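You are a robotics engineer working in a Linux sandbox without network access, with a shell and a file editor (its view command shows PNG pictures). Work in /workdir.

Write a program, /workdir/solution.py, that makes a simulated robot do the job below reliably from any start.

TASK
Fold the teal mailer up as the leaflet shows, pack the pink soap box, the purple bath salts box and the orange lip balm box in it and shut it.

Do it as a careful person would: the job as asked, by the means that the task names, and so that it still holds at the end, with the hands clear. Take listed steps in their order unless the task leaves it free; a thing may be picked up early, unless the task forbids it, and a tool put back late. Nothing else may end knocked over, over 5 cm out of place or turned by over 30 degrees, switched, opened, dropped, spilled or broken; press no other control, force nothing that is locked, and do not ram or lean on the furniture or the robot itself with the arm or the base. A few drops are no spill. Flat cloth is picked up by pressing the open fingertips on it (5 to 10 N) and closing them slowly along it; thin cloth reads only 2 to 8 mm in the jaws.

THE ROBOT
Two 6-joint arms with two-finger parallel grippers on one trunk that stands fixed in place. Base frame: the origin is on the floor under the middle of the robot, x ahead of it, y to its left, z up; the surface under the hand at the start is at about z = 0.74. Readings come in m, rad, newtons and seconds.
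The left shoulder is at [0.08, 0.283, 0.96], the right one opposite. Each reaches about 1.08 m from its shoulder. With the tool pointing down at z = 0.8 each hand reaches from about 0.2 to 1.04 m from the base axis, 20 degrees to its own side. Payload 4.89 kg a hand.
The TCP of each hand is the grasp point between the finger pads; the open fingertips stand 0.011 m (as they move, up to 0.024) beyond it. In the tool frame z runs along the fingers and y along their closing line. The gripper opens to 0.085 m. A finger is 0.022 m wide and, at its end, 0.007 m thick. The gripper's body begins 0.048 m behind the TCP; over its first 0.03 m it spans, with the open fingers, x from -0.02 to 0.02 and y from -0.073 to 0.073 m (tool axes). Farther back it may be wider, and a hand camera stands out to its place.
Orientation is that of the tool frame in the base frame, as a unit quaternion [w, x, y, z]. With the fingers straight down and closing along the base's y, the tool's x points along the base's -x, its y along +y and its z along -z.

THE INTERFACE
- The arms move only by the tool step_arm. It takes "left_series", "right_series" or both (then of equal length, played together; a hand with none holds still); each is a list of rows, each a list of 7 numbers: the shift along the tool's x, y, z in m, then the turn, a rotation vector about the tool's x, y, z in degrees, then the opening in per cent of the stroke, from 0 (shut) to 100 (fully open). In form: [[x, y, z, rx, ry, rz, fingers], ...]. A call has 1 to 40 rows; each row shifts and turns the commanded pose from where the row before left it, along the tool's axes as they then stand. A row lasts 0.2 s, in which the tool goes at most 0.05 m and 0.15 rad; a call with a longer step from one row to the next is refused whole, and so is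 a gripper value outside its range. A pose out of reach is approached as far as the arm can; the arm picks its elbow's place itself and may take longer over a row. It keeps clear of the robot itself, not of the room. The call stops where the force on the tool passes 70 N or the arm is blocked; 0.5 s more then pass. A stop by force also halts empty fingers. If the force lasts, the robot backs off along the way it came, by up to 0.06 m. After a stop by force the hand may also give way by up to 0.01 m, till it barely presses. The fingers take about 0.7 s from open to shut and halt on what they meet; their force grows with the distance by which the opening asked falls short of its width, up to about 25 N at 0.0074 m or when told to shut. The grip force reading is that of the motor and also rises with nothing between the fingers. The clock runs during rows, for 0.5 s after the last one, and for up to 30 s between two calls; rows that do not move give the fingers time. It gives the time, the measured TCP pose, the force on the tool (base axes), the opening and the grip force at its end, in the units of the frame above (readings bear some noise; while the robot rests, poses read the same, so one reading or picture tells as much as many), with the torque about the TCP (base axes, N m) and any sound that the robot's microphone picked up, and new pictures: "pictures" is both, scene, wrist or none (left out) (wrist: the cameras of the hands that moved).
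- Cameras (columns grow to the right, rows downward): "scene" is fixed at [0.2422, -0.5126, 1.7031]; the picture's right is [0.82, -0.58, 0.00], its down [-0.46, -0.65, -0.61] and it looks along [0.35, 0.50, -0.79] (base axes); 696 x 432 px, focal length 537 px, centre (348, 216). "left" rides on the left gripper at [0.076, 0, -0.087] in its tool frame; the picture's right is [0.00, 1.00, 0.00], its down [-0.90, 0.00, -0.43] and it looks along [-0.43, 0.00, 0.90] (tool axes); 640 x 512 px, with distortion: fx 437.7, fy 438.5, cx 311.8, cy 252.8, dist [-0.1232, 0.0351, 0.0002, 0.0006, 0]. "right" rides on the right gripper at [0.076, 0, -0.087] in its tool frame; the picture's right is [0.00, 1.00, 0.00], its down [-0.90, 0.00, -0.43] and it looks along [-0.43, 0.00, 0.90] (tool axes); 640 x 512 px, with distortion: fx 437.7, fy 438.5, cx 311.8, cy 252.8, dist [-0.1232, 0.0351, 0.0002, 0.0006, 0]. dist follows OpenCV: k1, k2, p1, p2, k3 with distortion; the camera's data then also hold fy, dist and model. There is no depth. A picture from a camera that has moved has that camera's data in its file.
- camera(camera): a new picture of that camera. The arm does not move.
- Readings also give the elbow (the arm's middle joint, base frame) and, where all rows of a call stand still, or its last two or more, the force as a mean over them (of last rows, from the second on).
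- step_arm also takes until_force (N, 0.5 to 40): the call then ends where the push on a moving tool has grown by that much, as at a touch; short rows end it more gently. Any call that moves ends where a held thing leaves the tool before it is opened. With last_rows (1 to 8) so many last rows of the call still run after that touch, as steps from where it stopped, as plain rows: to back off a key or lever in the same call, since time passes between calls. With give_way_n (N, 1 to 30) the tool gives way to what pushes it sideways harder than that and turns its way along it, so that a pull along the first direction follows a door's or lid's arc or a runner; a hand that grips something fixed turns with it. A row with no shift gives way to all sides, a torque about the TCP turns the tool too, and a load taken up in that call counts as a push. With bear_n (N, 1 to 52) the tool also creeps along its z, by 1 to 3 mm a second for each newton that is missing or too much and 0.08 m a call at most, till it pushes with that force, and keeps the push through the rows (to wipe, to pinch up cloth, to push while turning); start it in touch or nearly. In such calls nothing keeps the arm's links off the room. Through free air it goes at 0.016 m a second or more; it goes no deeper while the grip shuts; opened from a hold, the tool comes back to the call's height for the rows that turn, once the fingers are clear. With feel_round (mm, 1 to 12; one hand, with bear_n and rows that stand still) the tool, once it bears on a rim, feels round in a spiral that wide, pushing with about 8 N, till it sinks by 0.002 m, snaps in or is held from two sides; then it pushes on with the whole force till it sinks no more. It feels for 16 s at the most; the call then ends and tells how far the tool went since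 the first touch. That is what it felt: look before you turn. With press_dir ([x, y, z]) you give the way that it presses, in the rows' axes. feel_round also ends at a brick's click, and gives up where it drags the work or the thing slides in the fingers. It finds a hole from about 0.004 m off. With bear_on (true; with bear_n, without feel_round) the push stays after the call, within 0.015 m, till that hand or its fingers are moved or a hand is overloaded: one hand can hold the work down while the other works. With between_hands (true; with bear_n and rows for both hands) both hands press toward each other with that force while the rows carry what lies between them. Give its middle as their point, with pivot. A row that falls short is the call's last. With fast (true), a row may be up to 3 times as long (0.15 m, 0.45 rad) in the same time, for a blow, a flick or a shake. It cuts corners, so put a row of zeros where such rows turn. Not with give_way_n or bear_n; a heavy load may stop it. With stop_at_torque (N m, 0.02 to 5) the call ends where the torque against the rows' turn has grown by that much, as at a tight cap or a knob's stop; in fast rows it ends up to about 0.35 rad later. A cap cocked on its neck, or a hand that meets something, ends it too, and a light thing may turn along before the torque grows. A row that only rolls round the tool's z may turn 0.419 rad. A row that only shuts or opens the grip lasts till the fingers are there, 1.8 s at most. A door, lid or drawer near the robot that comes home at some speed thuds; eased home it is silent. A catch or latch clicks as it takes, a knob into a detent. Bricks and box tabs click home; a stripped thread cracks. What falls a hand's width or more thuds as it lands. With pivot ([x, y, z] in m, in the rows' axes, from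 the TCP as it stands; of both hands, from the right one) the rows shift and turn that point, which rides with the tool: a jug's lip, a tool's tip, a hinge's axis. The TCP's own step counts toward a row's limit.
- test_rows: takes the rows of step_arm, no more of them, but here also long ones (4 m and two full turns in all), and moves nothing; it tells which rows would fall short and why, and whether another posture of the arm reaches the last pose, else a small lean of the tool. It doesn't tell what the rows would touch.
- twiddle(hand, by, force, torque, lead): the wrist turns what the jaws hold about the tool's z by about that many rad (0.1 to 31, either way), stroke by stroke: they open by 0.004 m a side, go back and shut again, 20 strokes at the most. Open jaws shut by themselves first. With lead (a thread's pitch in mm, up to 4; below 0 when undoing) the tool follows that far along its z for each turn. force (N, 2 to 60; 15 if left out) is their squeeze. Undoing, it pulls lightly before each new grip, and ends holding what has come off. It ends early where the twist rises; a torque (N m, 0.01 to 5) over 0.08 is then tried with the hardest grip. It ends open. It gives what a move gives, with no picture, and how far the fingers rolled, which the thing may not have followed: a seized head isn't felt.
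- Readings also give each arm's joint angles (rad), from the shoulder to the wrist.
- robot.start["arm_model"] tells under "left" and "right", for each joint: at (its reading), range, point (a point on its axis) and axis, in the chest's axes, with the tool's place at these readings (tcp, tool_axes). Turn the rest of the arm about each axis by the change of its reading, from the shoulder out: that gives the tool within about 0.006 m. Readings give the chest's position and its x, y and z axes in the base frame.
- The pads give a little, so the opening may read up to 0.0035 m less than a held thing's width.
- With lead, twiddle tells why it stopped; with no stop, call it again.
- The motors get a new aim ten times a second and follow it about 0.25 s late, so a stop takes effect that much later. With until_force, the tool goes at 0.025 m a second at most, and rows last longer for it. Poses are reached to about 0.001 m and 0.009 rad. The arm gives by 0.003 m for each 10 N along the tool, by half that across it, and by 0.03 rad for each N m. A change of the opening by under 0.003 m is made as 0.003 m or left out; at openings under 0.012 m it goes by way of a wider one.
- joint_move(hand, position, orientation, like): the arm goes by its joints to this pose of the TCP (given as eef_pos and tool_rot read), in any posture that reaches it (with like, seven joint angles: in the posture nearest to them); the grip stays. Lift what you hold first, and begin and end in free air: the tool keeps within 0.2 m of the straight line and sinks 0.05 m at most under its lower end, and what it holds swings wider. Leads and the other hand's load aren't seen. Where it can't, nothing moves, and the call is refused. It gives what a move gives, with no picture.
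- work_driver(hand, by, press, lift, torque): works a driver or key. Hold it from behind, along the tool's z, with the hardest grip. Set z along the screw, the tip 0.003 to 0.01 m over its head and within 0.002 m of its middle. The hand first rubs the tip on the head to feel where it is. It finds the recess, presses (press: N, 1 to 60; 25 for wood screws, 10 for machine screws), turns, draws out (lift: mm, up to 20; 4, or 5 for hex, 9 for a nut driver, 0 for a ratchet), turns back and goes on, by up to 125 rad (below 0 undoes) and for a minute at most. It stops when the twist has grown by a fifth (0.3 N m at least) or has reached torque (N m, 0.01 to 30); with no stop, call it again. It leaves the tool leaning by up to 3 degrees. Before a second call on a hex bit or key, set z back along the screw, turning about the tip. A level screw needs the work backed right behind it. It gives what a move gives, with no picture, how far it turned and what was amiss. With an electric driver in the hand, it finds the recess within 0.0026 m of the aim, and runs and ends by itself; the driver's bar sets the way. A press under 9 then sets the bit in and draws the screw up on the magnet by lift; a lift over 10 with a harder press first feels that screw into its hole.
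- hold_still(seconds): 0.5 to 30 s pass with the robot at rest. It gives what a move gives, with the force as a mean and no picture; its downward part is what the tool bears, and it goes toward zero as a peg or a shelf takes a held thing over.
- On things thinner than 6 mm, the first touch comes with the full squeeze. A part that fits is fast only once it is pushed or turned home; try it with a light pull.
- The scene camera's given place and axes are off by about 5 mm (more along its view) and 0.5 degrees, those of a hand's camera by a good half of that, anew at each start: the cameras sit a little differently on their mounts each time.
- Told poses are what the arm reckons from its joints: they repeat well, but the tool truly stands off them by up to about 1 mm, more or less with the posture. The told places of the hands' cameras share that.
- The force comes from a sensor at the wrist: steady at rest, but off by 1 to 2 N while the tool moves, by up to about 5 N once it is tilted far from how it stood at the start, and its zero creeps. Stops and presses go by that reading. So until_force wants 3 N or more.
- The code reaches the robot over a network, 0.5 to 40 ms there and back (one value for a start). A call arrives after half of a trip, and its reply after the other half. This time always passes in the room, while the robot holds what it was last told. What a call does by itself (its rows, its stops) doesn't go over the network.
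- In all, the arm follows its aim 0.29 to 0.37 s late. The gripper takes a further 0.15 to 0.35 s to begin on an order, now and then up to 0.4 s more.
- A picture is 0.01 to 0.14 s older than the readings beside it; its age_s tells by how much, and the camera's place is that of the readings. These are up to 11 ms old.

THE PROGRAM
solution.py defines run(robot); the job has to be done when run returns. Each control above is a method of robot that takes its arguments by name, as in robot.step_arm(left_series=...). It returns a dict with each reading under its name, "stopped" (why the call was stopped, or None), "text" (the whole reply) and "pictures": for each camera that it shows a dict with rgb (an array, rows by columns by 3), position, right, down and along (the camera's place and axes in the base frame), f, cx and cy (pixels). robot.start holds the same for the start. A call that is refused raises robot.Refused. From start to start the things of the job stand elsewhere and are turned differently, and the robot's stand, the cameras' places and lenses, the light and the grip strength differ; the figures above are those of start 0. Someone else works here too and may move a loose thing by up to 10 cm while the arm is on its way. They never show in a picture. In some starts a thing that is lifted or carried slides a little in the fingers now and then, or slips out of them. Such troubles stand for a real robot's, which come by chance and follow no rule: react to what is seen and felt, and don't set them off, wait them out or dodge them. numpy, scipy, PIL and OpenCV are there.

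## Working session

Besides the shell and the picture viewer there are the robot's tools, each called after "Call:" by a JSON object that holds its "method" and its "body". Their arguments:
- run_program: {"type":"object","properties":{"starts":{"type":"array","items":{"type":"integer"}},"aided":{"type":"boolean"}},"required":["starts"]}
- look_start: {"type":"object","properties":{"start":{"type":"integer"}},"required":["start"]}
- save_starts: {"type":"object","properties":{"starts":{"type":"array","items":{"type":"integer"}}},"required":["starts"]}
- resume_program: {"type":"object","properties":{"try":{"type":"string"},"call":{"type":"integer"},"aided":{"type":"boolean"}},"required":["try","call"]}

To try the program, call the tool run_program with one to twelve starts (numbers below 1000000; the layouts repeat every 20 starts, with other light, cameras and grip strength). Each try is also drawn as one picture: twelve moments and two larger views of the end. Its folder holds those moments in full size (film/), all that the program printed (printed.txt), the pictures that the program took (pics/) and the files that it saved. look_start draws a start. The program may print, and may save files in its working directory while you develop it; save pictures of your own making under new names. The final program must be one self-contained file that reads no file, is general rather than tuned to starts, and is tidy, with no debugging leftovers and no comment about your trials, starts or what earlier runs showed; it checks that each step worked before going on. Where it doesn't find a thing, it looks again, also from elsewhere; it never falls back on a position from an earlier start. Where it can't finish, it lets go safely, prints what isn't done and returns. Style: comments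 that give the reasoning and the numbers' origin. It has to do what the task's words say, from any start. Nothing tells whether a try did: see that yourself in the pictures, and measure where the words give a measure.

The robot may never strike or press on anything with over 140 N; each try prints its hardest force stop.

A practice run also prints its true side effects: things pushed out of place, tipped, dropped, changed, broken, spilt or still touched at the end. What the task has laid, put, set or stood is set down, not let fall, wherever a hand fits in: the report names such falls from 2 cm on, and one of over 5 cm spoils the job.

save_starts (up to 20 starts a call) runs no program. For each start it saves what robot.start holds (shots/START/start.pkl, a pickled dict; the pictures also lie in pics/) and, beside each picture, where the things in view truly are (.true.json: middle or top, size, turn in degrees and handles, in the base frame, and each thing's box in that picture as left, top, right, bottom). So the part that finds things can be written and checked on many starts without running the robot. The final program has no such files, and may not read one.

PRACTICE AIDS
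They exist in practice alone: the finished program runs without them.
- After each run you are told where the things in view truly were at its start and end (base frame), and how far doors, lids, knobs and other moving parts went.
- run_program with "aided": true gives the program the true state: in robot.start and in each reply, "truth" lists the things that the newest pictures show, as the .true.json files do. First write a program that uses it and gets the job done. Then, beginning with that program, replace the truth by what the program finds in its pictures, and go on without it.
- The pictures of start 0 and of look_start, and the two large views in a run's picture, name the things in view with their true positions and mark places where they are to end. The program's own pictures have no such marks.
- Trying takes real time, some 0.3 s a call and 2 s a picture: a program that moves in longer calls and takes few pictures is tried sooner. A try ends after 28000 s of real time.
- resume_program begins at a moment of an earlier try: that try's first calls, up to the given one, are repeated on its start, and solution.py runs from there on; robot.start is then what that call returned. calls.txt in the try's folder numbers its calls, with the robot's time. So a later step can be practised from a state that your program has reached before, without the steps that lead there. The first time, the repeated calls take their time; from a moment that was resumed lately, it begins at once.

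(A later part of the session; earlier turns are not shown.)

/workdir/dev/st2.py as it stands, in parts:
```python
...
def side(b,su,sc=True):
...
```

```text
truly, at the end (base frame, m): teal mailer middle [0.432, 0.1, 0.741], turned -85.0 degrees; teal mailer left wall top middle [0.425, 0.19, 0.806], turned to 93.5 degrees (shut 90.0, open 0.0); teal mailer right wall top middle [0.44, 0.01, 0.806], turned to 92.9 degrees (shut 90.0, open 0.0); teal mailer lid middle [0.433, 0.1, 0.806], turned to 89.9 degrees (shut 90.0, open 0.0); teal mailer left lid wing middle [0.426, 0.182, 0.782], turned to 89.4 degrees (shut 90.0, open 0.0); teal mailer right lid wing middle [0.44, 0.018, 0.781], turned to 89.0 degrees (shut 90.0, open 0.0); teal mailer left front ear middle [0.393, 0.187, 0.773], turned to 89.5 degrees (shut 90.0, open 0.0); teal mailer right front ear middle [0.408, 0.007, 0.773], turned to 89.5 degrees (shut 90.0, open 0.0); teal mailer left inner wall middle [0.425, 0.186, 0.774], turned to 85.8 degrees (shut 90.0, open 0.0); teal mailer left outer wall middle [0.424, 0.193, 0.774], turned to 89.6 degrees (shut 90.0, open 0.0); teal mailer right inner wall middle [0.44, 0.014, 0.774], turned to 86.5 degrees (shut 90.0, open 0.0); teal mailer right outer wall middle [0.44, 0.007, 0.774], turned to 89.6 degrees (shut 90.0, open 0.0); teal mailer tuck flap middle [0.379, 0.095, 0.776], turned to 89.8 degrees (shut 90.0, open 0.0); teal mailer front wall middle [0.376, 0.095, 0.774], turned to 89.2 degrees (shut 90.0, open 0.0); teal mailer back wall middle [0.488, 0.105, 0.774], turned to 91.1 degrees (shut 90.0, open 0.0)
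truly, parts that move: teal mailer right lid wing turns from 90 (shut) to 0 (open) degrees: 0 at the start, -1.4 to 156.3 on the way, 89 at the end; teal mailer lid turns from 90 (shut) to 0 (open) degrees: -0 at the start, -0 to 89.9 on the way, 89.9 at the end; teal mailer right back ear turns from 90 (shut) to 0 (open) degrees: 0 at the start, -5.6 to 141.5 on the way, 89.5 at the end; teal mailer tuck flap turns from 90 (shut) to 0 (open) degrees: -0 at the start, -0 to 121.1 on the way, 89.8 at the end; teal mailer back wall turns from 90 (shut) to 0 (open) degrees: -0 at the start, -0 to 91.1 on the way, 91.1 at the end; teal mailer right outer wall turns from 90 (shut) to 0 (open) degrees: -0 at the start, -0 to 96.2 on the way, 89.6 at the end; teal mailer right wall top turns from 90 (shut) to 0 (open) degrees: 0 at the start, -0.4 to 94.2 on the way, 92.9 at the end; teal mailer left lid wing turns from 90 (shut) to 0 (open) degrees: 0 at the start, -0.9 to 157.1 on the way, 89.4 at the end
The mailer is folded, packed and shut.

start 163: the program ran to its end; ended at 1541 s after 721 calls; force stops 0; side effects: none; picture: runs/079_start163/film.png
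truly, at the start (base frame, m): teal mailer middle [0.34, 0.201, 0.741], turned -105.0 degrees; pink soap box middle [0.621, 0.366, 0.75], turned 83.0 degrees; teal mailer inside top [0.344, 0.2, 0.743], turned -105.0 degrees; purple bath salts box middle [0.471, -0.051, 0.749], turned -75.0 degrees; orange lip balm box middle [0.519, -0.158, 0.749], turned 89.0 degrees; teal mailer left back ear middle [0.454, 0.29, 0.741], turned to 0.0 degrees (shut 90.0, open 0.0); teal mailer left inner wall middle [0.391, 0.392, 0.741], turned to 0.0 degrees (shut 90.0, open 0.0); teal mailer left wall top middle [0.382, 0.358, 0.741], turned to 0.0 degrees (shut 90.0, open 0.0); teal mailer left outer wall middle [0.373, 0.323, 0.741], turned to -0.0 degrees (shut 90.0, open 0.0); teal mailer left lid wing middle [0.538, 0.258, 0.741], turned to 0.0 degrees (shut 90.0, open 0.0); teal mailer back wall middle [0.426, 0.178, 0.741], turned to -0.0 degrees (shut 90.0, open 0.0); teal mailer left front ear middle [0.285, 0.335, 0.741], turned to -0.0 degrees (shut 90.0, open 0.0); teal mailer right lid wing middle [0.483, 0.053, 0.741], turned to 0.0 degrees (shut 90.0, open 0.0); teal mailer lid middle [0.51, 0.156, 0.741], turned to -0.0 degrees (shut 90.0, open 0.0); teal mailer tuck flap middle [0.591, 0.134, 0.741], turned to -0.0 degrees (shut 90.0, open 0.0); teal mailer right back ear middle [0.395, 0.067, 0.741], turned to 0.0 degrees (shut 90.0, open 0.0)
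truly, at the end (base frame, m): teal mailer middle [0.448, 0.01, 0.741], turned -97.0 degrees; teal mailer right wall top middle [0.437, -0.079, 0.807], turned to 85.7 degrees (shut 90.0, open 0.0); teal mailer left wall top middle [0.459, 0.1, 0.806], turned to 93.2 degrees (shut 90.0, open 0.0); teal mailer lid middle [0.448, 0.01, 0.807], turned to 88.7 degrees (shut 90.0, open 0.0); teal mailer right lid wing middle [0.438, -0.071, 0.783], turned to 89.2 degrees (shut 90.0, open 0.0); teal mailer left lid wing middle [0.458, 0.092, 0.783], turned to 89.0 degrees (shut 90.0, open 0.0); teal mailer right inner wall middle [0.437, -0.075, 0.775], turned to 93.7 degrees (shut 90.0, open 0.0); teal mailer left front ear middle [0.427, 0.104, 0.773], turned to 89.5 degrees (shut 90.0, open 0.0); teal mailer right outer wall middle [0.436, -0.083, 0.774], turned to 89.6 degrees (shut 90.0, open 0.0); teal mailer tuck flap middle [0.394, 0.017, 0.778], turned to 90.9 degrees (shut 90.0, open 0.0); teal mailer left inner wall middle [0.458, 0.096, 0.774], turned to 86.2 degrees (shut 90.0, open 0.0); teal mailer left outer wall middle [0.459, 0.103, 0.774], turned to 89.6 degrees (shut 90.0, open 0.0); teal mailer front wall middle [0.391, 0.017, 0.774], turned to 89.3 degrees (shut 90.0, open 0.0); teal mailer back wall middle [0.503, 0.003, 0.774], turned to 91.1 degrees (shut 90.0, open 0.0)
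truly, parts that move: teal mailer left back ear turns from 90 (shut) to 0 (open) degrees: 0 at the start, -1.1 to 145.2 on the way, 89.5 at the end; teal mailer left inner wall turns from 90 (shut) to 0 (open) degrees: 0 at the start, 0 to 106.4 on the way, 86.2 at the end; teal mailer left wall top turns from 90 (shut) to 0 (open) degrees: 0 at the start, 0 to 94.5 on the way, 93.2 at the end; teal mailer left outer wall turns from 90 (shut) to 0 (open) degrees: -0 at the start, -0.2 to 90.4 on the way, 89.6 at the end; teal mailer left lid wing turns from 90 (shut) to 0 (open) degrees: 0 at the start, -2.1 to 153.2 on the way, 89 at the end; teal mailer back wall turns from 90 (shut) to 0 (open) degrees: -0 at the start, -0 to 91.7 on the way, 91.1 at the end; teal mailer left front ear turns from 90 (shut) to 0 (open) degrees: -0 at the start, -4.4 to 155 on the way, 89.5 at the end; teal mailer right lid wing turns from 90 (shut) to 0 (open) degrees: 0 at the start, -1.3 to 159.6 on the way, 89.2 at the end
fold the left ears in: the holding hand met something above its place
The mailer is folded, packed and shut.

start 180: the program ran to its end; ended at 888 s after 371 calls; force stops 0; side effects: none; picture: runs/079_start180/film.png
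truly, at the start (base frame, m): teal mailer middle [0.478, 0.18, 0.741], turned -87.0 degrees; pink soap box middle [0.616, 0.372, 0.75], turned 18.0 degrees; teal mailer inside top [0.482, 0.18, 0.743], turned -87.0 degrees; purple bath salts box middle [0.638, -0.033, 0.749], turned -104.0 degrees; orange lip balm box middle [0.736, -0.009, 0.749], turned 108.0 degrees; teal mailer left inner wall middle [0.467, 0.377, 0.741], turned to 0.0 degrees (shut 90.0, open 0.0); teal mailer left wall top middle [0.469, 0.342, 0.741], turned to 0.0 degrees (shut 90.0, open 0.0); teal mailer left back ear middle [0.559, 0.3, 0.741], turned to 0.0 degrees (shut 90.0, open 0.0); teal mailer left outer wall middle [0.471, 0.306, 0.741], turned to -0.0 degrees (shut 90.0, open 0.0); teal mailer left lid wing middle [0.648, 0.295, 0.741], turned to 0.0 degrees (shut 90.0, open 0.0); teal mailer left front ear middle [0.384, 0.29, 0.741], turned to -0.0 degrees (shut 90.0, open 0.0); teal mailer right inner wall middle [0.489, -0.017, 0.741], turned to 0.0 degrees (shut 90.0, open 0.0); teal mailer right wall top middle [0.487, 0.018, 0.741], turned to 0.0 degrees (shut 90.0, open 0.0); teal mailer back wall middle [0.567, 0.185, 0.741], turned to -0.0 degrees (shut 90.0, open 0.0); teal mailer right back ear middle [0.572, 0.07, 0.741], turned to 0.0 degrees (shut 90.0, open 0.0); teal mailer right outer wall middle [0.485, 0.054, 0.741], turned to -0.0 degrees (shut 90.0, open 0.0)
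truly, at the end (base frame, m): teal mailer middle [0.452, 0.018, 0.741], turned -84.0 degrees; teal mailer left wall top middle [0.443, 0.108, 0.806], turned to 93.5 degrees (shut 90.0, open 0.0); teal mailer right wall top middle [0.46, -0.071, 0.807], turned to 88.7 degrees (shut 90.0, open 0.0); teal mailer lid middle [0.452, 0.018, 0.806], turned to 88.9 degrees (shut 90.0, open 0.0); teal mailer left lid wing middle [0.444, 0.1, 0.782], turned to 89.0 degrees (shut 90.0, open 0.0); teal mailer right lid wing middle [0.46, -0.064, 0.782], turned to 89.0 degrees (shut 90.0, open 0.0); teal mailer left front ear middle [0.411, 0.105, 0.773], turned to 89.5 degrees (shut 90.0, open 0.0); teal mailer right front ear middle [0.429, -0.074, 0.773], turned to 89.5 degrees (shut 90.0, open 0.0); teal mailer left inner wall middle [0.443, 0.104, 0.774], turned to 85.9 degrees (shut 90.0, open 0.0); teal mailer left outer wall middle [0.443, 0.111, 0.774], turned to 89.6 degrees (shut 90.0, open 0.0); teal mailer tuck flap middle [0.398, 0.013, 0.777], turned to 90.7 degrees (shut 90.0, open 0.0); teal mailer right inner wall middle [0.46, -0.068, 0.775], turned to 90.7 degrees (shut 90.0, open 0.0); teal mailer right outer wall middle [0.461, -0.075, 0.774], turned to 89.6 degrees (shut 90.0, open 0.0); teal mailer front wall middle [0.395, 0.013, 0.774], turned to 89.2 degrees (shut 90.0, open 0.0); teal mailer back wall middle [0.507, 0.024, 0.774], turned to 91.1 degrees (shut 90.0, open 0.0)
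truly, parts that move: teal mailer left inner wall turns from 90 (shut) to 0 (open) degrees: 0 at the start, 0 to 108.4 on the way, 85.9 at the end; teal mailer left wall top turns from 90 (shut) to 0 (open) degrees: 0 at the start, 0 to 98.2 on the way, 93.5 at the end; teal mailer left back ear turns from 90 (shut) to 0 (open) degrees: 0 at the start, -1.2 to 140.6 on the way, 89.5 at the end; teal mailer left outer wall turns from 90 (shut) to 0 (open) degrees: -0 at the start, -0 to 90.4 on the way, 89.6 at the end; teal mailer left lid wing turns from 90 (shut) to 0 (open) degrees: 0 at the start, -1 to 153.9 on the way, 89 at the end; teal mailer left front ear turns from 90 (shut) to 0 (open) degrees: -0 at the start, -3.6 to 145.8 on the way, 89.5 at the end; teal mailer right inner wall turns from 90 (shut) to 0 (open) degrees: 0 at the start, 0 to 123 on the way, 90.7 at the end; teal mailer right wall top turns from 90 (shut) to 0 (open) degrees: 0 at the start, -0.4 to 89.8 on the way, 88.7 at the end
The mailer is folded, packed and shut.

start 286: the program ran to its end; ended at 890 s after 368 calls; force stops 0; side effects: none; picture: runs/079_start286/film.png
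truly, at the start (base frame, m): teal mailer middle [0.742, 0.197, 0.741], turned -100.0 degrees; pink soap box middle [0.94, 0.46, 0.75], turned -129.0 degrees; teal mailer inside top [0.746, 0.197, 0.743], turned -100.0 degrees; purple bath salts box middle [0.854, -0.009, 0.749], turned -127.0 degrees; orange lip balm box middle [0.828, -0.174, 0.749], turned -39.0 degrees; teal mailer left front ear middle [0.676, 0.326, 0.741], turned to -0.0 degrees (shut 90.0, open 0.0); teal mailer left wall top middle [0.77, 0.357, 0.741], turned to 0.0 degrees (shut 90.0, open 0.0); teal mailer left outer wall middle [0.764, 0.321, 0.741], turned to -0.0 degrees (shut 90.0, open 0.0); teal mailer left inner wall middle [0.777, 0.392, 0.741], turned to 0.0 degrees (shut 90.0, open 0.0); teal mailer front wall middle [0.655, 0.213, 0.741], turned to 0.0 degrees (shut 90.0, open 0.0); teal mailer left back ear middle [0.848, 0.295, 0.741], turned to 0.0 degrees (shut 90.0, open 0.0); teal mailer right inner wall middle [0.707, 0.003, 0.741], turned to 0.0 degrees (shut 90.0, open 0.0); teal mailer back wall middle [0.83, 0.182, 0.741], turned to -0.0 degrees (shut 90.0, open 0.0); small folded green t-shirt middle [0.703, -0.353, 0.771], turned -89.0 degrees; teal mailer right wall top middle [0.714, 0.038, 0.741], turned to 0.0 degrees (shut 90.0, open 0.0); teal mailer right front ear middle [0.635, 0.1, 0.741], turned to -0.0 degrees (shut 90.0, open 0.0)
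truly, at the end (base frame, m): teal mailer middle [0.596, 0.068, 0.741], turned -83.0 degrees; teal mailer left wall top middle [0.585, 0.158, 0.806], turned to 93.3 degrees (shut 90.0, open 0.0); teal mailer right wall top middle [0.607, -0.022, 0.806], turned to 94.8 degrees (shut 90.0, open 0.0); teal mailer lid middle [0.596, 0.068, 0.806], turned to 89.7 degrees (shut 90.0, open 0.0); teal mailer left lid wing middle [0.587, 0.149, 0.782], turned to 90.4 degrees (shut 90.0, open 0.0); teal mailer right lid wing middle [0.606, -0.014, 0.782], turned to 88.0 degrees (shut 90.0, open 0.0); teal mailer right front ear middle [0.575, -0.025, 0.773], turned to 89.5 degrees (shut 90.0, open 0.0); teal mailer left inner wall middle [0.586, 0.154, 0.774], turned to 86.1 degrees (shut 90.0, open 0.0); teal mailer left outer wall middle [0.585, 0.161, 0.774], turned to 89.6 degrees (shut 90.0, open 0.0); teal mailer tuck flap middle [0.542, 0.062, 0.776], turned to 90.0 degrees (shut 90.0, open 0.0); teal mailer right inner wall middle [0.606, -0.018, 0.774], turned to 85.5 degrees (shut 90.0, open 0.0); teal mailer right outer wall middle [0.607, -0.025, 0.774], turned to 89.6 degrees (shut 90.0, open 0.0); teal mailer front wall middle [0.54, 0.061, 0.774], turned to 89.3 degrees (shut 90.0, open 0.0); teal mailer back wall middle [0.652, 0.075, 0.774], turned to 91.0 degrees (shut 90.0, open 0.0)
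truly, parts that move: teal mailer left front ear turns from 90 (shut) to 0 (open) degrees: -0 at the start, -7.1 to 146.3 on the way, 89.5 at the end; teal mailer left wall top turns from 90 (shut) to 0 (open) degrees: 0 at the start, 0 to 94.4 on the way, 93.3 at the end; teal mailer left outer wall turns from 90 (shut) to 0 (open) degrees: -0 at the start, -0 to 90.5 on the way, 89.6 at the end; teal mailer left inner wall turns from 90 (shut) to 0 (open) degrees: 0 at the start, 0 to 123.2 on the way, 86.1 at the end; teal mailer front wall turns from 90 (shut) to 0 (open) degrees: 0 at the start, 0 to 138.4 on the way, 89.3 at the end; teal mailer left back ear turns from 90 (shut) to 0 (open) degrees: 0 at the start, -1.1 to 144 on the way, 89.5 at the end; teal mailer right inner wall turns from 90 (shut) to 0 (open) degrees: 0 at the start, 0 to 124.4 on the way, 85.5 at the end; teal mailer back wall turns from 90 (shut) to 0 (open) degrees: -0 at the start, -0 to 91.5 on the way, 91 at the end
The mailer is folded, packed and shut.

start 186: the program ran to its end; ended at 904 s after 368 calls; force stops 0; side effects: none; picture: runs/079_start186/film.png
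truly, at the start (base frame, m): teal mailer middle [0.742, 0.197, 0.741], turned -100.0 degrees; pink soap box middle [0.94, 0.46, 0.75], turned -129.0 degrees; teal mailer inside top [0.746, 0.197, 0.743], turned -100.0 degrees; purple bath salts box middle [0.854, -0.009, 0.749], turned -127.0 degrees; orange lip balm box middle [0.828, -0.174, 0.749], turned -39.0 degrees; teal mailer left front ear middle [0.676, 0.326, 0.741], turned to -0.0 degrees (shut 90.0, open 0.0); teal mailer front wall middle [0.655, 0.213, 0.741], turned to 0.0 degrees (shut 90.0, open 0.0); teal mailer left outer wall middle [0.764, 0.321, 0.741], turned to -0.0 degrees (shut 90.0, open 0.0); teal mailer left wall top middle [0.77, 0.357, 0.741], turned to 0.0 degrees (shut 90.0, open 0.0); teal mailer left inner wall middle [0.777, 0.392, 0.741], turned to 0.0 degrees (shut 90.0, open 0.0); teal mailer right front ear middle [0.635, 0.1, 0.741], turned to -0.0 degrees (shut 90.0, open 0.0); small folded green t-shirt middle [0.703, -0.353, 0.771], turned -89.0 degrees; teal mailer right inner wall middle [0.707, 0.003, 0.741], turned to 0.0 degrees (shut 90.0, open 0.0); small folded blue t-shirt middle [0.701, -0.35, 0.75], turned -91.0 degrees; teal mailer right wall top middle [0.714, 0.038, 0.741], turned to 0.0 degrees (shut 90.0, open 0.0); teal mailer right outer wall middle [0.72, 0.073, 0.741], turned to -0.0 degrees (shut 90.0, open 0.0)
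truly, at the end (base frame, m): teal mailer middle [0.6, 0.066, 0.741], turned -87.0 degrees; teal mailer left wall top middle [0.594, 0.157, 0.806], turned to 93.5 degrees (shut 90.0, open 0.0); teal mailer right wall top middle [0.605, -0.024, 0.807], turned to 89.8 degrees (shut 90.0, open 0.0); teal mailer lid middle [0.6, 0.066, 0.805], turned to 90.1 degrees (shut 90.0, open 0.0); teal mailer left lid wing middle [0.595, 0.149, 0.781], turned to 89.0 degrees (shut 90.0, open 0.0); teal mailer right lid wing middle [0.605, -0.015, 0.781], turned to 89.9 degrees (shut 90.0, open 0.0); teal mailer right front ear middle [0.573, -0.025, 0.773], turned to 89.5 degrees (shut 90.0, open 0.0); teal mailer left inner wall middle [0.595, 0.153, 0.774], turned to 85.9 degrees (shut 90.0, open 0.0); teal mailer left outer wall middle [0.594, 0.16, 0.774], turned to 89.6 degrees (shut 90.0, open 0.0); teal mailer right inner wall middle [0.605, -0.02, 0.775], turned to 89.5 degrees (shut 90.0, open 0.0); teal mailer right outer wall middle [0.605, -0.027, 0.774], turned to 89.6 degrees (shut 90.0, open 0.0); teal mailer tuck flap middle [0.546, 0.063, 0.775], turned to 89.5 degrees (shut 90.0, open 0.0); teal mailer front wall middle [0.543, 0.063, 0.774], turned to 89.3 degrees (shut 90.0, open 0.0); teal mailer back wall middle [0.655, 0.07, 0.774], turned to 91.0 degrees (shut 90.0, open 0.0)
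truly, parts that move: teal mailer left front ear turns from 90 (shut) to 0 (open) degrees: -0 at the start, -5.8 to 144.5 on the way, 89.5 at the end; teal mailer front wall turns from 90 (shut) to 0 (open) degrees: 0 at the start, 0 to 137.7 on the way, 89.3 at the end; teal mailer left outer wall turns from 90 (shut) to 0 (open) degrees: -0 at the start, -0 to 90.4 on the way, 89.6 at the end; teal mailer left wall top turns from 90 (shut) to 0 (open) degrees: 0 at the start, 0 to 99.4 on the way, 93.5 at the end; teal mailer left inner wall turns from 90 (shut) to 0 (open) degrees: 0 at the start, 0 to 108.3 on the way, 85.9 at the end; teal mailer right front ear turns from 90 (shut) to 0 (open) degrees: -0 at the start, -5.8 to 144.7 on the way, 89.5 at the end; teal mailer right inner wall turns from 90 (shut) to 0 (open) degrees: 0 at the start, 0 to 121.3 on the way, 89.5 at the end; teal mailer right wall top turns from 90 (shut) to 0 (open) degrees: 0 at the start, -0.5 to 90.3 on the way, 89.8 at the end
The mailer is folded, packed and shut.

start 269: the program ran to its end; ended at 836 s after 361 calls; force stops 0; side effects: none; picture: runs/079_start269/film.png
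truly, at the start (base frame, m): teal mailer middle [0.74, 0.166, 0.741], turned -111.0 degrees; pink soap box middle [0.866, 0.461, 0.75], turned -21.0 degrees; teal mailer inside top [0.744, 0.165, 0.743], turned -111.0 degrees; purple bath salts box middle [0.755, -0.046, 0.749], turned -83.0 degrees; orange lip balm box middle [0.831, -0.187, 0.749], turned -31.0 degrees; teal mailer left front ear middle [0.701, 0.305, 0.741], turned to -0.0 degrees (shut 90.0, open 0.0); teal mailer right inner wall middle [0.668, -0.017, 0.741], turned to 0.0 degrees (shut 90.0, open 0.0); teal mailer right wall top middle [0.681, 0.016, 0.741], turned to 0.0 degrees (shut 90.0, open 0.0); teal mailer front wall middle [0.658, 0.199, 0.741], turned to 0.0 degrees (shut 90.0, open 0.0); small folded green t-shirt middle [0.703, -0.403, 0.771], turned -89.0 degrees; teal mailer right outer wall middle [0.694, 0.049, 0.741], turned to -0.0 degrees (shut 90.0, open 0.0); small folded blue t-shirt middle [0.701, -0.4, 0.75], turned -91.0 degrees; teal mailer right back ear middle [0.78, 0.027, 0.741], turned to 0.0 degrees (shut 90.0, open 0.0); teal mailer left outer wall middle [0.786, 0.284, 0.741], turned to -0.0 degrees (shut 90.0, open 0.0); teal mailer left wall top middle [0.8, 0.317, 0.741], turned to 0.0 degrees (shut 90.0, open 0.0); teal mailer left inner wall middle [0.812, 0.35, 0.741], turned to 0.0 degrees (shut 90.0, open 0.0)
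truly, at the end (base frame, m): teal mailer middle [0.619, 0.011, 0.828], turned -99.0 degrees; pink soap box middle [0.866, 0.461, 0.75], turned -21.0 degrees; purple bath salts box middle [0.598, -0.1, 0.749], turned 5.0 degrees; orange lip balm box middle [0.831, -0.187, 0.749], turned -31.0 degrees; teal mailer left lid wing middle [0.665, -0.069, 0.97], turned to -1.1 degrees (shut 90.0, open 0.0); teal mailer left wall top middle [0.615, -0.015, 0.935], turned to 93.2 degrees (shut 90.0, open 0.0); teal mailer left outer wall middle [0.62, 0.016, 0.927], turned to 89.6 degrees (shut 90.0, open 0.0); teal mailer lid middle [0.658, -0.108, 0.872], turned to 0.5 degrees (shut 90.0, open 0.0); teal mailer tuck flap middle [0.632, -0.178, 0.901], turned to 31.4 degrees (shut 90.0, open 0.0); teal mailer back wall middle [0.671, -0.027, 0.84], turned to 89.4 degrees (shut 90.0, open 0.0); teal mailer front wall middle [0.558, -0.009, 0.839], turned to 89.3 degrees (shut 90.0, open 0.0); teal mailer right lid wing middle [0.652, -0.146, 0.773], turned to 0.3 degrees (shut 90.0, open 0.0); teal mailer right back ear middle [0.641, -0.055, 0.755], turned to 89.5 degrees (shut 90.0, open 0.0); teal mailer right wall top middle [0.604, -0.081, 0.768], turned to 92.3 degrees (shut 90.0, open 0.0); teal mailer right inner wall middle [0.609, -0.05, 0.759], turned to 87.1 degrees (shut 90.0, open 0.0); mailer leaflet middle [1.058, -0.222, 0.873], turned -89.0 degrees
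truly, parts that move: teal mailer left front ear turns from 90 (shut) to 0 (open) degrees: -0 at the start, -6.4 to 146.2 on the way, 89.5 at the end; teal mailer right inner wall turns from 90 (shut) to 0 (open) degrees: 0 at the start, 0 to 122.5 on the way, 87.1 at the end; teal mailer right wall top turns from 90 (shut) to 0 (open) degrees: 0 at the start, -0.4 to 94.6 on the way, 92.3 at the end; teal mailer front wall turns from 90 (shut) to 0 (open) degrees: 0 at the start, 0 to 138.1 on the way, 89.3 at the end; teal mailer right outer wall turns from 90 (shut) to 0 (open) degrees: -0 at the start, -0 to 93.6 on the way, 89.6 at the end; teal mailer right back ear turns from 90 (shut) to 0 (open) degrees: 0 at the start, -6.1 to 143.1 on the way, 89.5 at the end; teal mailer left outer wall turns from 90 (shut) to 0 (open) degrees: -0 at the start, -0 to 90.4 on the way, 89.6 at the end; teal mailer left wall top turns from 90 (shut) to 0 (open) degrees: 0 at the start, 0 to 94.3 on the way, 93.2 at the end
pack the purple bath salts box: stopped in row 4 (right hand): the held thing left the tool; the commanded pose is now the measured one
pack the purple bath salts box: stopped in row 26 (right hand): the held thing left the tool; the commanded pose is now the measured one
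pack the purple bath salts box: the fingers met something above the table
Stopped: lost sight of the mailer. Not done: pack the purple bath salts box, pack the orange lip balm box, pack the pink soap box, fold the right wing in, fold the left wing in, fold the flap in, shut the lid.

start 251: the program ran to its end; ended at 1098 s after 485 calls; force stops 0; side effects: none; picture: runs/079_start251/film.png
truly, at the start (base frame, m): teal mailer middle [0.749, 0.305, 0.741], turned 155.0 degrees; pink soap box middle [0.692, 0.566, 0.75], turned 11.0 degrees; teal mailer inside top [0.747, 0.302, 0.743], turned 155.0 degrees; purple bath salts box middle [0.827, 0.017, 0.749], turned -91.0 degrees; orange lip balm box middle [0.907, 0.098, 0.749], turned 73.0 degrees; teal mailer tuck flap middle [0.64, 0.069, 0.741], turned to -0.0 degrees (shut 90.0, open 0.0); teal mailer right inner wall middle [0.57, 0.388, 0.741], turned to 0.0 degrees (shut 90.0, open 0.0); teal mailer right wall top middle [0.602, 0.373, 0.741], turned to 0.0 degrees (shut 90.0, open 0.0); teal mailer right back ear middle [0.608, 0.274, 0.741], turned to 0.0 degrees (shut 90.0, open 0.0); teal mailer lid middle [0.675, 0.145, 0.741], turned to -0.0 degrees (shut 90.0, open 0.0); teal mailer right outer wall middle [0.634, 0.358, 0.741], turned to -0.0 degrees (shut 90.0, open 0.0); teal mailer right lid wing middle [0.579, 0.189, 0.741], turned to 0.0 degrees (shut 90.0, open 0.0); teal mailer left lid wing middle [0.771, 0.101, 0.741], turned to 0.0 degrees (shut 90.0, open 0.0); teal mailer right front ear middle [0.681, 0.433, 0.741], turned to -0.0 degrees (shut 90.0, open 0.0); teal mailer back wall middle [0.712, 0.224, 0.741], turned to -0.0 degrees (shut 90.0,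 open 0.0); teal mailer left back ear middle [0.817, 0.178, 0.741], turned to 0.0 degrees (shut 90.0, open 0.0)
truly, at the end (base frame, m): teal mailer middle [0.602, 0.082, 0.741], turned -87.0 degrees; teal mailer left wall top middle [0.596, 0.172, 0.806], turned to 93.1 degrees (shut 90.0, open 0.0); teal mailer right wall top middle [0.607, -0.008, 0.806], turned to 93.1 degrees (shut 90.0, open 0.0); teal mailer lid middle [0.602, 0.082, 0.806], turned to 89.1 degrees (shut 90.0, open 0.0); teal mailer left lid wing middle [0.597, 0.164, 0.782], turned to 89.0 degrees (shut 90.0, open 0.0); teal mailer right lid wing middle [0.607, -0.001, 0.782], turned to 89.1 degrees (shut 90.0, open 0.0); teal mailer left front ear middle [0.565, 0.17, 0.773], turned to 89.5 degrees (shut 90.0, open 0.0); teal mailer right front ear middle [0.575, -0.01, 0.773], turned to 89.5 degrees (shut 90.0, open 0.0); teal mailer left inner wall middle [0.597, 0.168, 0.774], turned to 86.2 degrees (shut 90.0, open 0.0); teal mailer left outer wall middle [0.596, 0.175, 0.774], turned to 89.6 degrees (shut 90.0, open 0.0); teal mailer tuck flap middle [0.548, 0.079, 0.777], turned to 90.5 degrees (shut 90.0, open 0.0); teal mailer right inner wall middle [0.607, -0.005, 0.774], turned to 86.2 degrees (shut 90.0, open 0.0); teal mailer right outer wall middle [0.607, -0.012, 0.774], turned to 89.6 degrees (shut 90.0, open 0.0); teal mailer front wall middle [0.545, 0.078, 0.774], turned to 89.2 degrees (shut 90.0, open 0.0); teal mailer back wall middle [0.658, 0.085, 0.774], turned to 91.1 degrees (shut 90.0, open 0.0)
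truly, parts that move: teal mailer tuck flap turns from 90 (shut) to 0 (open) degrees: -0 at the start, -0 to 119.3 on the way, 90.5 at the end; teal mailer right inner wall turns from 90 (shut) to 0 (open) degrees: 0 at the start, 0 to 122.5 on the way, 86.2 at the end; teal mailer right wall top turns from 90 (shut) to 0 (open) degrees: 0 at the start, -0.9 to 94.5 on the way, 93.1 at the end; teal mailer right back ear turns from 90 (shut) to 0 (open) degrees: 0 at the start, -6.3 to 141.2 on the way, 89.5 at the end; teal mailer lid turns from 90 (shut) to 0 (open) degrees: -0 at the start, -0 to 89.1 on the way, 89.1 at the end; teal mailer right outer wall turns from 90 (shut) to 0 (open) degrees: -0 at the start, -0.1 to 90.5 on the way, 89.6 at the end; teal mailer right lid wing turns from 90 (shut) to 0 (open) degrees: 0 at the start, 0 to 158.8 on the way, 89.1 at the end; teal mailer left lid wing turns from 90 (shut) to 0 (open) degrees: 0 at the start, -1.2 to 152 on the way, 89 at the end
The mailer is folded, packed and shut.
```

```bash
cd /workdir; cp solution.py dev/solution_079.py
grep -n "    def \|^def \|^class " src/6_job.py | tr '\n' ';' | cut -c1-3000; sed -n '255,314p' src/3_vision.py; grep -n "^ITEMS" -B8 -A8 src/*.py | cut -d- -f3- | cut -c1-170
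```

```text
18:def carried(points, pose):;23:def box_rim(name, pose):;27:class Job:;28:    def __init__(self, robot):;42:    def stages(self):;44:        def folding(name, hinge, least, attempt, *arguments):;47:        def placing(place, *slack):;51:        def for_sides(make):;73:    def work_through(self, stage):;91:    def pictures(self, aims):;100:    def overview(self, shift=0):;109:    def survey(self):;117:    def withdraw(self):;133:    def look(self):;146:    def look_again(self, hand):;152:    def card_at(self, hand, spots):;157:    def find_mailer(self, views, span, spin):;164:    def find_box(self, name, views, around, span):;170:    def calibrate(self):;184:    def work_places(self):;197:    def is_at(self, place, far=20, askew=7):;202:    def swept(points, route):;207:    def route_to(self, place):;216:        def cost(route):;222:    def bring_to(self, place):;239:    def drag(self, place):;265:    def pull(self, place):;280:    def scoop(self, hand, swing, legs):;296:    def get_under(self, hand, swing, keys, angle):;303:    def bend(self, hand, swing, keys, start, end, rest):;312:    def fold_front(self):;330:    def back_lever(self, state, wing):;337:    def fold_back(self):;364:    def hold_floor(self, holder, start):;375:    def open_ears(self, hand):;378:    def fold_ears(self, hand):;396:    def lift_outer_wall(self, hand, outer, rolled):;409:    def raise_side(self, hand, outer, rolled):;437:    def fold_side(self, hand):;468:    def hold_ears(self, hand):;484:    def press_home(self, hand):;503:    def hindrance(self, hand, pose, name):;524:    def carrying_hindrance(self, hand, way, name):;532:    def grasps(self, name, pose, hands, quarters=range(4), leans=(0, 15, -15, 28, -28)):;544:    def packing_grasp(self, name, pose):;549:    def step_aside(self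, hand):;553:    def look_at_box(self, name):;568:    def pick(self, name, hand, axes, span):;584:    def carry(self, name, hand, way, rest):;599:    def deliver(self, name, hand, way, rest, opening):;608:    def set_aside(self, name, taken):;633:    def place_inside(self, name):;645:    def way_in(self, name, hand, first):;658:    def pack(self, name):;684:    def find_inside(self, name):;696:    def pinch_front(self, holder, start):;705:    def release_front(self, holder):;711:    def fold_wing(self, hand):;723:    def fold_flap(self):;735:    def hold_right_wall(self, start):;742:    def raise_lid(self):;752:    def shut_lid(self):;773:def run(robot):;
def item_edges(item, spacing=4):
    """Points on a box's top rim and on its foot: place, direction, and the side's outward normal."""
    rows = []
    for out, reach, half in ((U, item.length, item.width), (V, item.width, item.length)):
        for sign in (1, -1):
            along = np.cross(Z, sign * out)
            for s in np.arange(-half / 2 + 3, half / 2 - 2, spacing):
                place = sign * out * reach / 2 + s * along
                rows += [(place + item.height * Z, along, 0 * Z), (place, along, sign * out)]
    return [np.array(column) for column in zip(*rows)]


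def find_item(item, views, state, around, span):
    """Pose (x, y, yaw) of a box within span of a place, or None."""
    masks = [np.float32(((view.tint > item.tint[0]) & (view.tint < item.tint[1])).all(-1) & view.lit)
             for view in views]
    card = panel_frames(state)

    # First the patch of its colour, seen at the height of its top.
    ticks = np.arange(-span, span + 1, 3.0)
    cells = grid(around[0] + ticks, around[1] + ticks, [item.height])
    patches = [view.pick(mask, view.project(cells, state)) for view, mask in zip(views, masks)]
    cover = cv2.GaussianBlur(np.max(patches, 0).reshape(len(ticks), -1), (0, 0), 3.5)
    if cover.max() < 0.3:
        return None
    middle = cells[np.argmax(cover)] * (1, 1, 0)

    # Then the rectangle of its top, which has to have edges all round and that colour within. The print
    # and the foot have edges too, so table or card has to lie all round the box and nowhere on it.
    place, along, outward = item_edges(item)
    rim = ~outward.any(1)
    inside = grid(*(np.linspace(-0.44, 0.44, 6) * size for size in item[:2]), [item.height])
    shifts = middle + grid(np.arange(-20, 21, 2.0), np.arange(-20, 21, 2.0), [0])
    best = (-1, None)
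    for yaw in range(0, 180, 5):
        axes, score = turn(Z, yaw), np.zeros(len(shifts))
        for view, mask in zip(views, masks):
            def values(image, points):
                return view.pick(image, view.project(shifts[:, None] + points @ axes.T, state))
            across = 2 * np.cross(along[rim], Z)
            jump = np.linalg.norm(values(view.log, place[rim] + across) - values(view.log, place[rim] - across), axis=-1)
            side_shows = across @ axes.T @ (view.eye - middle) > 0
            beside = np.where(side_shows[:, None], place[~rim], place[rim]) + 2 * across
            score += ((jump / (jump + 0.25) * values(view.clear, place[rim])).mean(1) + 0.5 * values(mask, inside).mean(1)
                      + values(view.other, inside).mean(1) - values(view.other, beside).mean(1))
        if score.max() > best[0]:
            best = score.max(), dict(zip('xyz', shifts[np.argmax(score)]), yaw=yaw)

    def outline(pose, eye):
        def placed(trial, points=place):
            return points @ turn(Z, trial['yaw']).T + (trial['x'], trial['y'], trial['z'])
        axes = turn(Z, pose['yaw'])
        shows = rim | ((unit(eye - placed(pose)) * (outward @ axes.T)).sum(1) > 0.15)
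        shows &= ~behind_card(card, eye, placed(pose) + 2 * CARD * Z * ~rim[:, None])
        return (lambda trial: placed(trial, place[shows])), along[shows] @ axes.T, None

    pose = fit_edges({**state, **best[1]}, {'x': 5, 'y': 5, 'z': 1, 'yaw': 5}, views, outline, (5, 3, 2))
    return pose_of(pose)


# ------------------------------------------------------------------ the mailer and the boxes
# All sizes were measured in rectified hand-camera pictures of the flat blank and of the boxes.

CARD = 3.0                         # thickness; the hinges lie in the middle of the card
Panel = namedtuple('Panel', 'parent hinge outward outline')
Item = namedtuple('Item', 'length width height tint')

# tint: least and greatest [log(red/green), log(blue/green)] of a box's main colour, less the wood's

         'orange lip balm box': Item(66, 30, 18, ((0.12, -0.65), (0.36, 0.06))),
         'pink soap box': Item(70, 46, 20, ((0.07, 0.22), (0.30, 0.46)))}


def make_panels():
    """The panels of the flat blank, parents first; outlines run anticlockwise."""
    def both(half):
        return half + [(-u, v) for u, v in half[::-1]]
```

View /workdir/runs/079_start269/film.png

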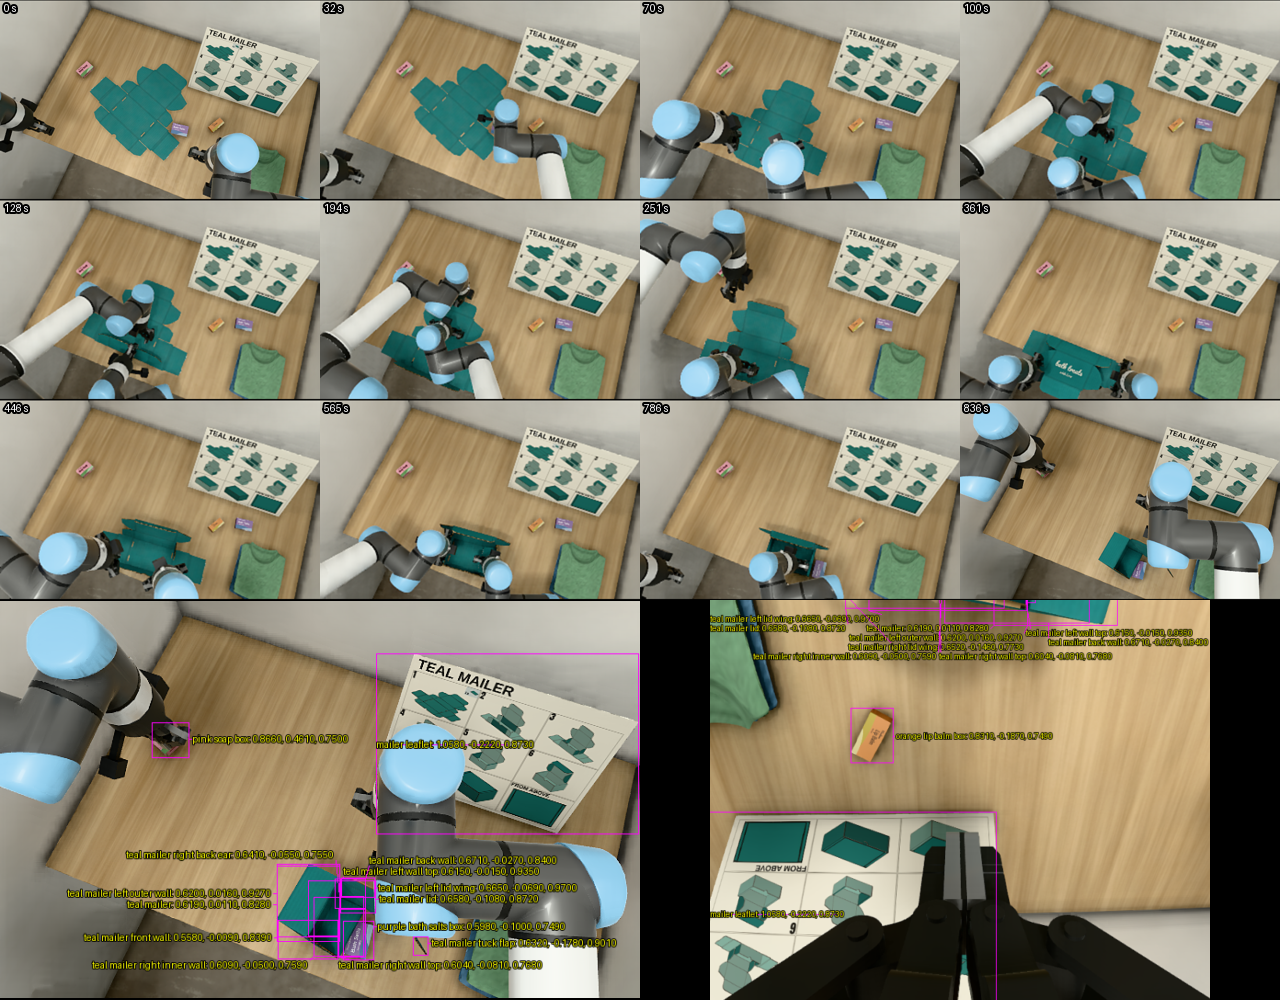

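```bash
cd /workdir; sed -n '498,695p' src/6_job.py; tail -48 runs/079_start269/calls.txt | awk '{printf "%s:%s:%s ", $1,$2,substr($4,1,4)}'; ls runs/079_start269/pics/*.png | tail -22 | xargs -n1 basename | tr '\n' ' '
```

```text
        hands.grip(hand, 24)
        hands.move(hand, [Pose(hands.tip(hand, felt=True) + 12 * lid_dir(PALM_LEAN))], step=10)

    # -------------------------------------------------------------- the boxes

    def hindrance(self, hand, pose, name):
        """By how many mm a hand's pose is out of reach, or too near the room's wall or other things."""
        tip, axes, width = pose
        wrist = tip - 266 * axes[:, 2]
        fingers = tip + grid([-11, 11], [-width / 2 - 10, width / 2 + 10], [0]) @ axes.T
        body = tip + HAND_OUTLINE @ axes.T
        # The hand comes from above, so card that stands beside or over a part of it is in its way.
        # The mailer is so light that it is pushed off unfelt: being near it counts threefold.
        card = folded(panel_frames(self.state), EDGE_PANEL, EDGE_PLACE)
        card = card[card[:, 2] > 20]
        gap = np.hypot(cdist(body[:, :2], card[:, :2]), np.maximum(body[:, 2:] - card[:, 2], 0)).min(initial=99)
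        others = np.vstack([box_rim(other, place) for other, place in self.loose.items()
                            if other != name and tip[2] < 30] + [1e4 * U])
        roll = nearest(bearing(axes[:, 0]) - 180 - 30 * SIDE[hand], 0, 360)
        return sum(max(0, excess) for excess in (
            np.linalg.norm(wrist - SHOULDER[hand]) - 875, 330 - tip[0], abs(roll) - 160,
            max(wrist[1] + (180 if hand == LEFT else 60), body[:, 1].max()) + 20 - self.table.wall,
            8 - cdist(fingers[:, :2], others[:, :2]).min(),
            3 * (25 - gap), 3 * (55 - cdist([tip], card).min(initial=99)),
            (10 - self.table.clearance(body).min()) / 2, (55 - self.table.clearance(tip)) * (tip[2] >= 30)))

    def carrying_hindrance(self, hand, way, name):
        """The hindrances every 30 mm or 20 degrees along a way through these poses in the room, added up."""
        total = 0
        for a, b in zip(way, way[1:]):
            count = 1 + int(max(np.linalg.norm(b.tip - a.tip) / 30, abs(self.hands.split_turn(hand, a.axes, b.axes)[1]) / 20))
            total += sum(self.hindrance(hand, pose, name) for pose in self.hands.rows(hand, a, b, count)[1])
        return total

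    def grasps(self, name, pose, hands, quarters=range(4), leans=(0, 15, -15, 28, -28)):
        """Ways to take a box, the best first: (hindrance, hand, axes, the width between the fingers)."""
        item, options = ITEMS[name], []
        for hand, quarter, lean in product(hands, quarters, leans):
            axes, span = leaning(pose[2] + 90 * quarter, lean), item.length if quarter % 2 else item.width
            hindrance = self.hindrance(hand, Pose(np.array([*pose[:2], 8]), axes, min(span + 24, STROKE)), name)
            hindrance += 20 * sum(np.linalg.norm(old.tip[:2] - pose[:2]) < 20 and np.trace(old.axes.T @ axes) > 2.9
                                  for old in self.balked)       # the same place, and within 18 degrees
            reach = np.linalg.norm(pose[:2] - SHOULDER[hand][:2])
            options.append((10 * hindrance + abs(lean) + span + 10 * axes[0, 0] + reach / 20, hindrance, hand, axes, span))
        return [option[1:] for option in sorted(options, key=lambda option: option[0])]

    def packing_grasp(self, name, pose):
        """The grasp across the box's width that suits the mailer, by the hand on its side, if there is one."""
        grasp = self.grasps(name, pose, [RIGHT if pose[1] < self.table.wall - 550 - 100 else LEFT], (0, 2), [LID_LEAN])[0]
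        return grasp if grasp[0] < 3 else None

    def step_aside(self, hand):
        self.hands.work_in()
        self.hands.move(hand, [Pose(np.array([420, -310 * SIDE[hand], 300]), tool(180), 0)])

    def look_at_box(self, name):
        """Find a box anew from close by, just before it is taken; if it is gone, search the table."""
        for _ in range(3):
            x, y, _ = self.loose[name]
            hand = RIGHT if y < self.table.wall - 650 else LEFT
            eye = np.array([min(x - 130, 720), min(y, self.table.wall - 260), 390])
            self.step_aside(OTHER[hand])
            views = self.pictures({hand: ((x, y, 0), eye)})
            if not (self.find_box(name, views, (x, y), 130)
                    or any(self.find_box(name, self.overview(shift), (650, 50), 600) for shift in (0, 50))):
                raise GiveUp(f'could not find the {name}')
            if np.linalg.norm(self.loose[name][:2] - (x, y)) < 50:      # else it was not in the picture's middle
                break
        return self.loose[name]

    def pick(self, name, hand, axes, span):
        """Take a box by its sides, the fingertips 5 mm off the table. Gives the tips' height."""
        hands, place = self.hands, np.array([*self.loose[name][:2], 0])
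        width = min(span + 24, STROKE)
        low = 5 + 11 * abs(axes[2, 0]) + tip_length(span) - tip_length(width)    # they reach out as they close
        self.step_aside(OTHER[hand])
        above = place + 60 * unit((SHOULDER[hand] - place) * (1, 1, 0))     # an arm reaches less far high up
        hands.move(hand, [Pose(above + 250 * Z, axes, width), Pose(place + 120 * Z), Pose(place + 60 * Z), Pose(place + (low + 22) * Z)])
        if hands.move(hand, [Pose(place + low * Z)], step=5, touch=8):
            self.balked.append(Pose(place, axes))
            raise Blocked('the fingers met something above the table')
        hands.grip(hand, span - SQUEEZE)
        if not span - SQUEEZE + 1.6 < hands.opening(hand) < span + 4:
            raise Blocked('the box is not between the fingers')
        return hands.tip(hand, felt=True)[2]

    def carry(self, name, hand, way, rest):
        """Carry a box along the way and lower it to rest, or till it touches. Tells whether it is down;
        a box that has slid in the fingers touches up to 12 mm early, one on top of another 18 mm."""
        hands = self.hands
        try:
            hands.move(hand, way, carrying=True)
            hands.move(hand, [Pose(rest + 0.5 * Z)], step=5, touch=6, carrying=True)
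        except Blocked:
            if hands.opening(hand) > hands.width[hand] + 1.5:       # still held: set it down where it is
                hands.move(hand, [Pose(hands.tip(hand) * (1, 1, 0) + 8 * Z)], step=5, touch=6)
            raise
        finally:                    # also where it has slipped out
            self.loose[name][:2] = (hands.origin + hands.frame @ hands.tip(hand))[:2]
        return hands.tip(hand, felt=True)[2] < rest[2] + 15

    def deliver(self, name, hand, way, rest, opening):
        """Set the held box down at rest. If something is in the way there, take it back."""
        hands, start = self.hands, self.hands.tip(hand)
        if not self.carry(name, hand, way, rest):
            self.balked.append(hands.in_room(way[0]))
            self.carry(name, hand, way[::-1], start)
            raise Blocked('the box met something above its place')
        hands.grip(hand, opening)

    def set_aside(self, name, taken):
        """Put a box down at the nearest place that is out of the mailer's way and easy to reach."""
        pose, table = self.look_at_box(name), self.table
        _, hand, axes, span = self.grasps(name, pose, list(SIDE))[0]
        others = [other[:2] for key, other in self.loose.items() if key != name]
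        spots = grid(np.arange(max(360, table.front + 60), 940, 20), np.arange(-300, table.wall - 60, 20))
        # A box reaches 42 mm from its middle; each millimetre of room that is missing counts tenfold.
        cost = np.linalg.norm(spots - pose[:2], axis=1) / 2 + 10 * sum(np.maximum(0, missing) for missing in (
            80 - taken.query(spots)[0], 70 - table.clearance(spots),
            min(55, table.clearance(pose)) - table.clearance(np.linspace(pose[:2], spots, 12)).min(0), 110 - cdist(spots, others + [(0, 0)]).min(1)))
        options = []
        for index, spin in product(np.argsort(cost)[:150], (0, 45, -45, 90, -90)):
            if options and cost[index] > min(options)[0]:
                break
            way = [Pose(np.array([*pose[:2], LOW]), axes, span), Pose(np.array([*spots[index], LOW]), turn(Z, spin) @ axes, span)]
            hindrance = (self.hindrance(hand, Pose(np.array([*spots[index], 8]), way[1].axes, STROKE), name)
                         + self.carrying_hindrance(hand, way, name) / 2)
            awkward = not self.packing_grasp(name, np.array([*spots[index], pose[2] + spin]))
            options.append((cost[index] + 50 * hindrance + 150 * awkward + abs(spin) / 5, index, spin))
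        _, index, spin = min(options)
        height = self.pick(name, hand, axes, span)
        start, rest = self.hands.tip(hand), np.array([*spots[index], height])
        self.deliver(name, hand, [Pose(start + 30 * Z, axes), Pose(rest + 30 * Z, turn(Z, spin) @ axes)], rest, span + 16)
        self.loose[name][2] += spin

    def place_inside(self, name):
        """The boxes lie side by side. The first two go as near to a side wall as the fingers allow, and
        the last one into the middle of the gap. Gives the place along u, and the room to spare there."""
        half = ITEMS[name].width / 2
        places = np.arange(half + 14 - INSIDE, INSIDE - 14 - half + 1)
        spare = np.full(len(places), 99.0)
        for other, pose in self.packed.items():
            rim = box_rim(other, pose)[:, 0]
            spare = np.minimum(spare, np.maximum(rim.min() - places, places - rim.max()) - half)
        merit = spare if len(self.packed) == len(ITEMS) - 1 else 100 * np.minimum(spare, 8) + np.abs(places + 0.1)
        return places[np.argmax(merit)], spare[np.argmax(merit)]

    def way_in(self, name, hand, first):
        """The way of a held box from its first pose round the wing to the mailer's side. It stays low,
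        where a slip does no harm, and turns the hand where there is room for that."""
        side, level, options = SIDE[hand], leaning(-90, LID_LEAN), []
        for wide, dv, turns in product({max(250, side * first.tip[0]), 250, 220, 290}, (0, -50, 50, -100), range(3)):
            places = (side * wide, first.tip[1] + dv), (side * wide, -15), (side * 220, -15)
            way = [first] + [Pose(np.array([*place, LOW]), level if k >= turns else first.axes, first.width)
                             for k, place in enumerate(places)]
            length = np.linalg.norm(np.diff([pose.tip for pose in way], axis=0), axis=1).sum()
            hindrance = self.carrying_hindrance(hand, [self.hands.in_room(pose) for pose in way], name)
            options.append((hindrance + length / 50 + turns / 2, way))
        return min(options, key=lambda option: option[0])[1]

    def pack(self, name):
        hands = self.hands
        if self.find_inside(name):
            return
        pose = self.look_at_box(name)
        grasp = self.packing_grasp(name, pose)
        if not grasp:
            return self.set_aside(name, cKDTree(carried(SPOT_PLACE, pose_of(self.state))[:, :2]))
        _, hand, axes, span = grasp
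        u, spare = self.place_inside(name)
        height = self.pick(name, hand, axes, span)
        hands.work_in(*pose_of(self.state))
        way = self.way_in(name, hand, Pose(hands.tip(hand) * (1, 1, 0) + LOW * Z, hands.frame.T @ axes, hands.width[hand]))
        # Near a side wall the hand leans away from it. The box then lands on its lower edge, and drops
        # flat as the fingers open. Where no gap is left, it is laid on the others.
        side, lean, level = SIDE[hand], -np.sign(u) * np.interp(abs(u), (15, 45), (0, 18)), way[-1].axes
        rest = np.array([u + np.sign(lean) * span / 2 * (1 - cos(lean)) + height * sin(lean), 2,
                         CARD + span / 2 * abs(sin(lean)) + height * cos(lean) + 18 * (spare < 0)])
        axes = turn(V, lean) @ level
        way += [Pose(np.array([160 * side, -15, 98]), level), Pose(np.array([0.8 * rest[0], -12, 98]), axes)]
        self.deliver(name, hand, way, rest, span + 4 + 0.4 * abs(lean))
        hands.move(hand, [Pose(rest - 25 * axes[:, 2]), Pose(np.array([0, -20, 100]), level),
                          Pose(np.array([40 * side, -60, 180]))])
        self.look()
        self.find_inside(name)

    def find_inside(self, name):
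        pose = pose_of(self.state)
        found = find_item(ITEMS[name], self.views, self.state, pose[:2], 90)
        if found is not None:
            u, v, _ = np.array([*(found[:2] - pose[:2]), 0]) @ turn(Z, pose[2])
            if abs(u) < 80 and abs(v) < 45:
                self.packed[name] = np.array([u, v, found[2] - pose[2]])
                self.loose.pop(name, None)
        return name in self.packed

    # -------------------------------------------------------------- shutting the lid

314:762.9:came 315:763.0:came 316:766.4:step 317:769.1:step 318:769.1:came 319:770.5:step 320:776.2:step 321:778.0:step 322:779.2:step 323:785.8:step 324:787.9:step 325:790.2:step 326:790.2:came 327:790.3:came 328:794.0:step 329:796.1:step 330:796.1:came 331:799.2:step 332:801.5:step 333:801.5:came 334:802.9:step 335:804.0:step 336:804.0:came 337:806.3:step 338:810.9:step 339:812.3:step 340:814.6:step 341:816.9:step 342:816.9:came 343:817.0:came 344:820.5:step 345:820.6:came 346:820.7:came 347:822.7:step 348:822.7:came 349:822.8:came 350:824.6:step 351:824.6:came 352:824.7:came 353:831.8:step 354:831.8:came 355:831.9:came 356:833.9:step 357:833.9:came 358:834.0:came 359:835.8:step 360:835.8:came 361:835.9:came 361_left.png 362_right.png 365_right.png 374_left.png 375_right.png 378_left.png 381_right.png 384_right.png 390_left.png 391_right.png 393_left.png 394_right.png 396_left.png 397_right.png 399_left.png 400_right.png 403_left.png 404_right.png 406_left.png 407_right.png 409_left.png 410_right.png 
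```

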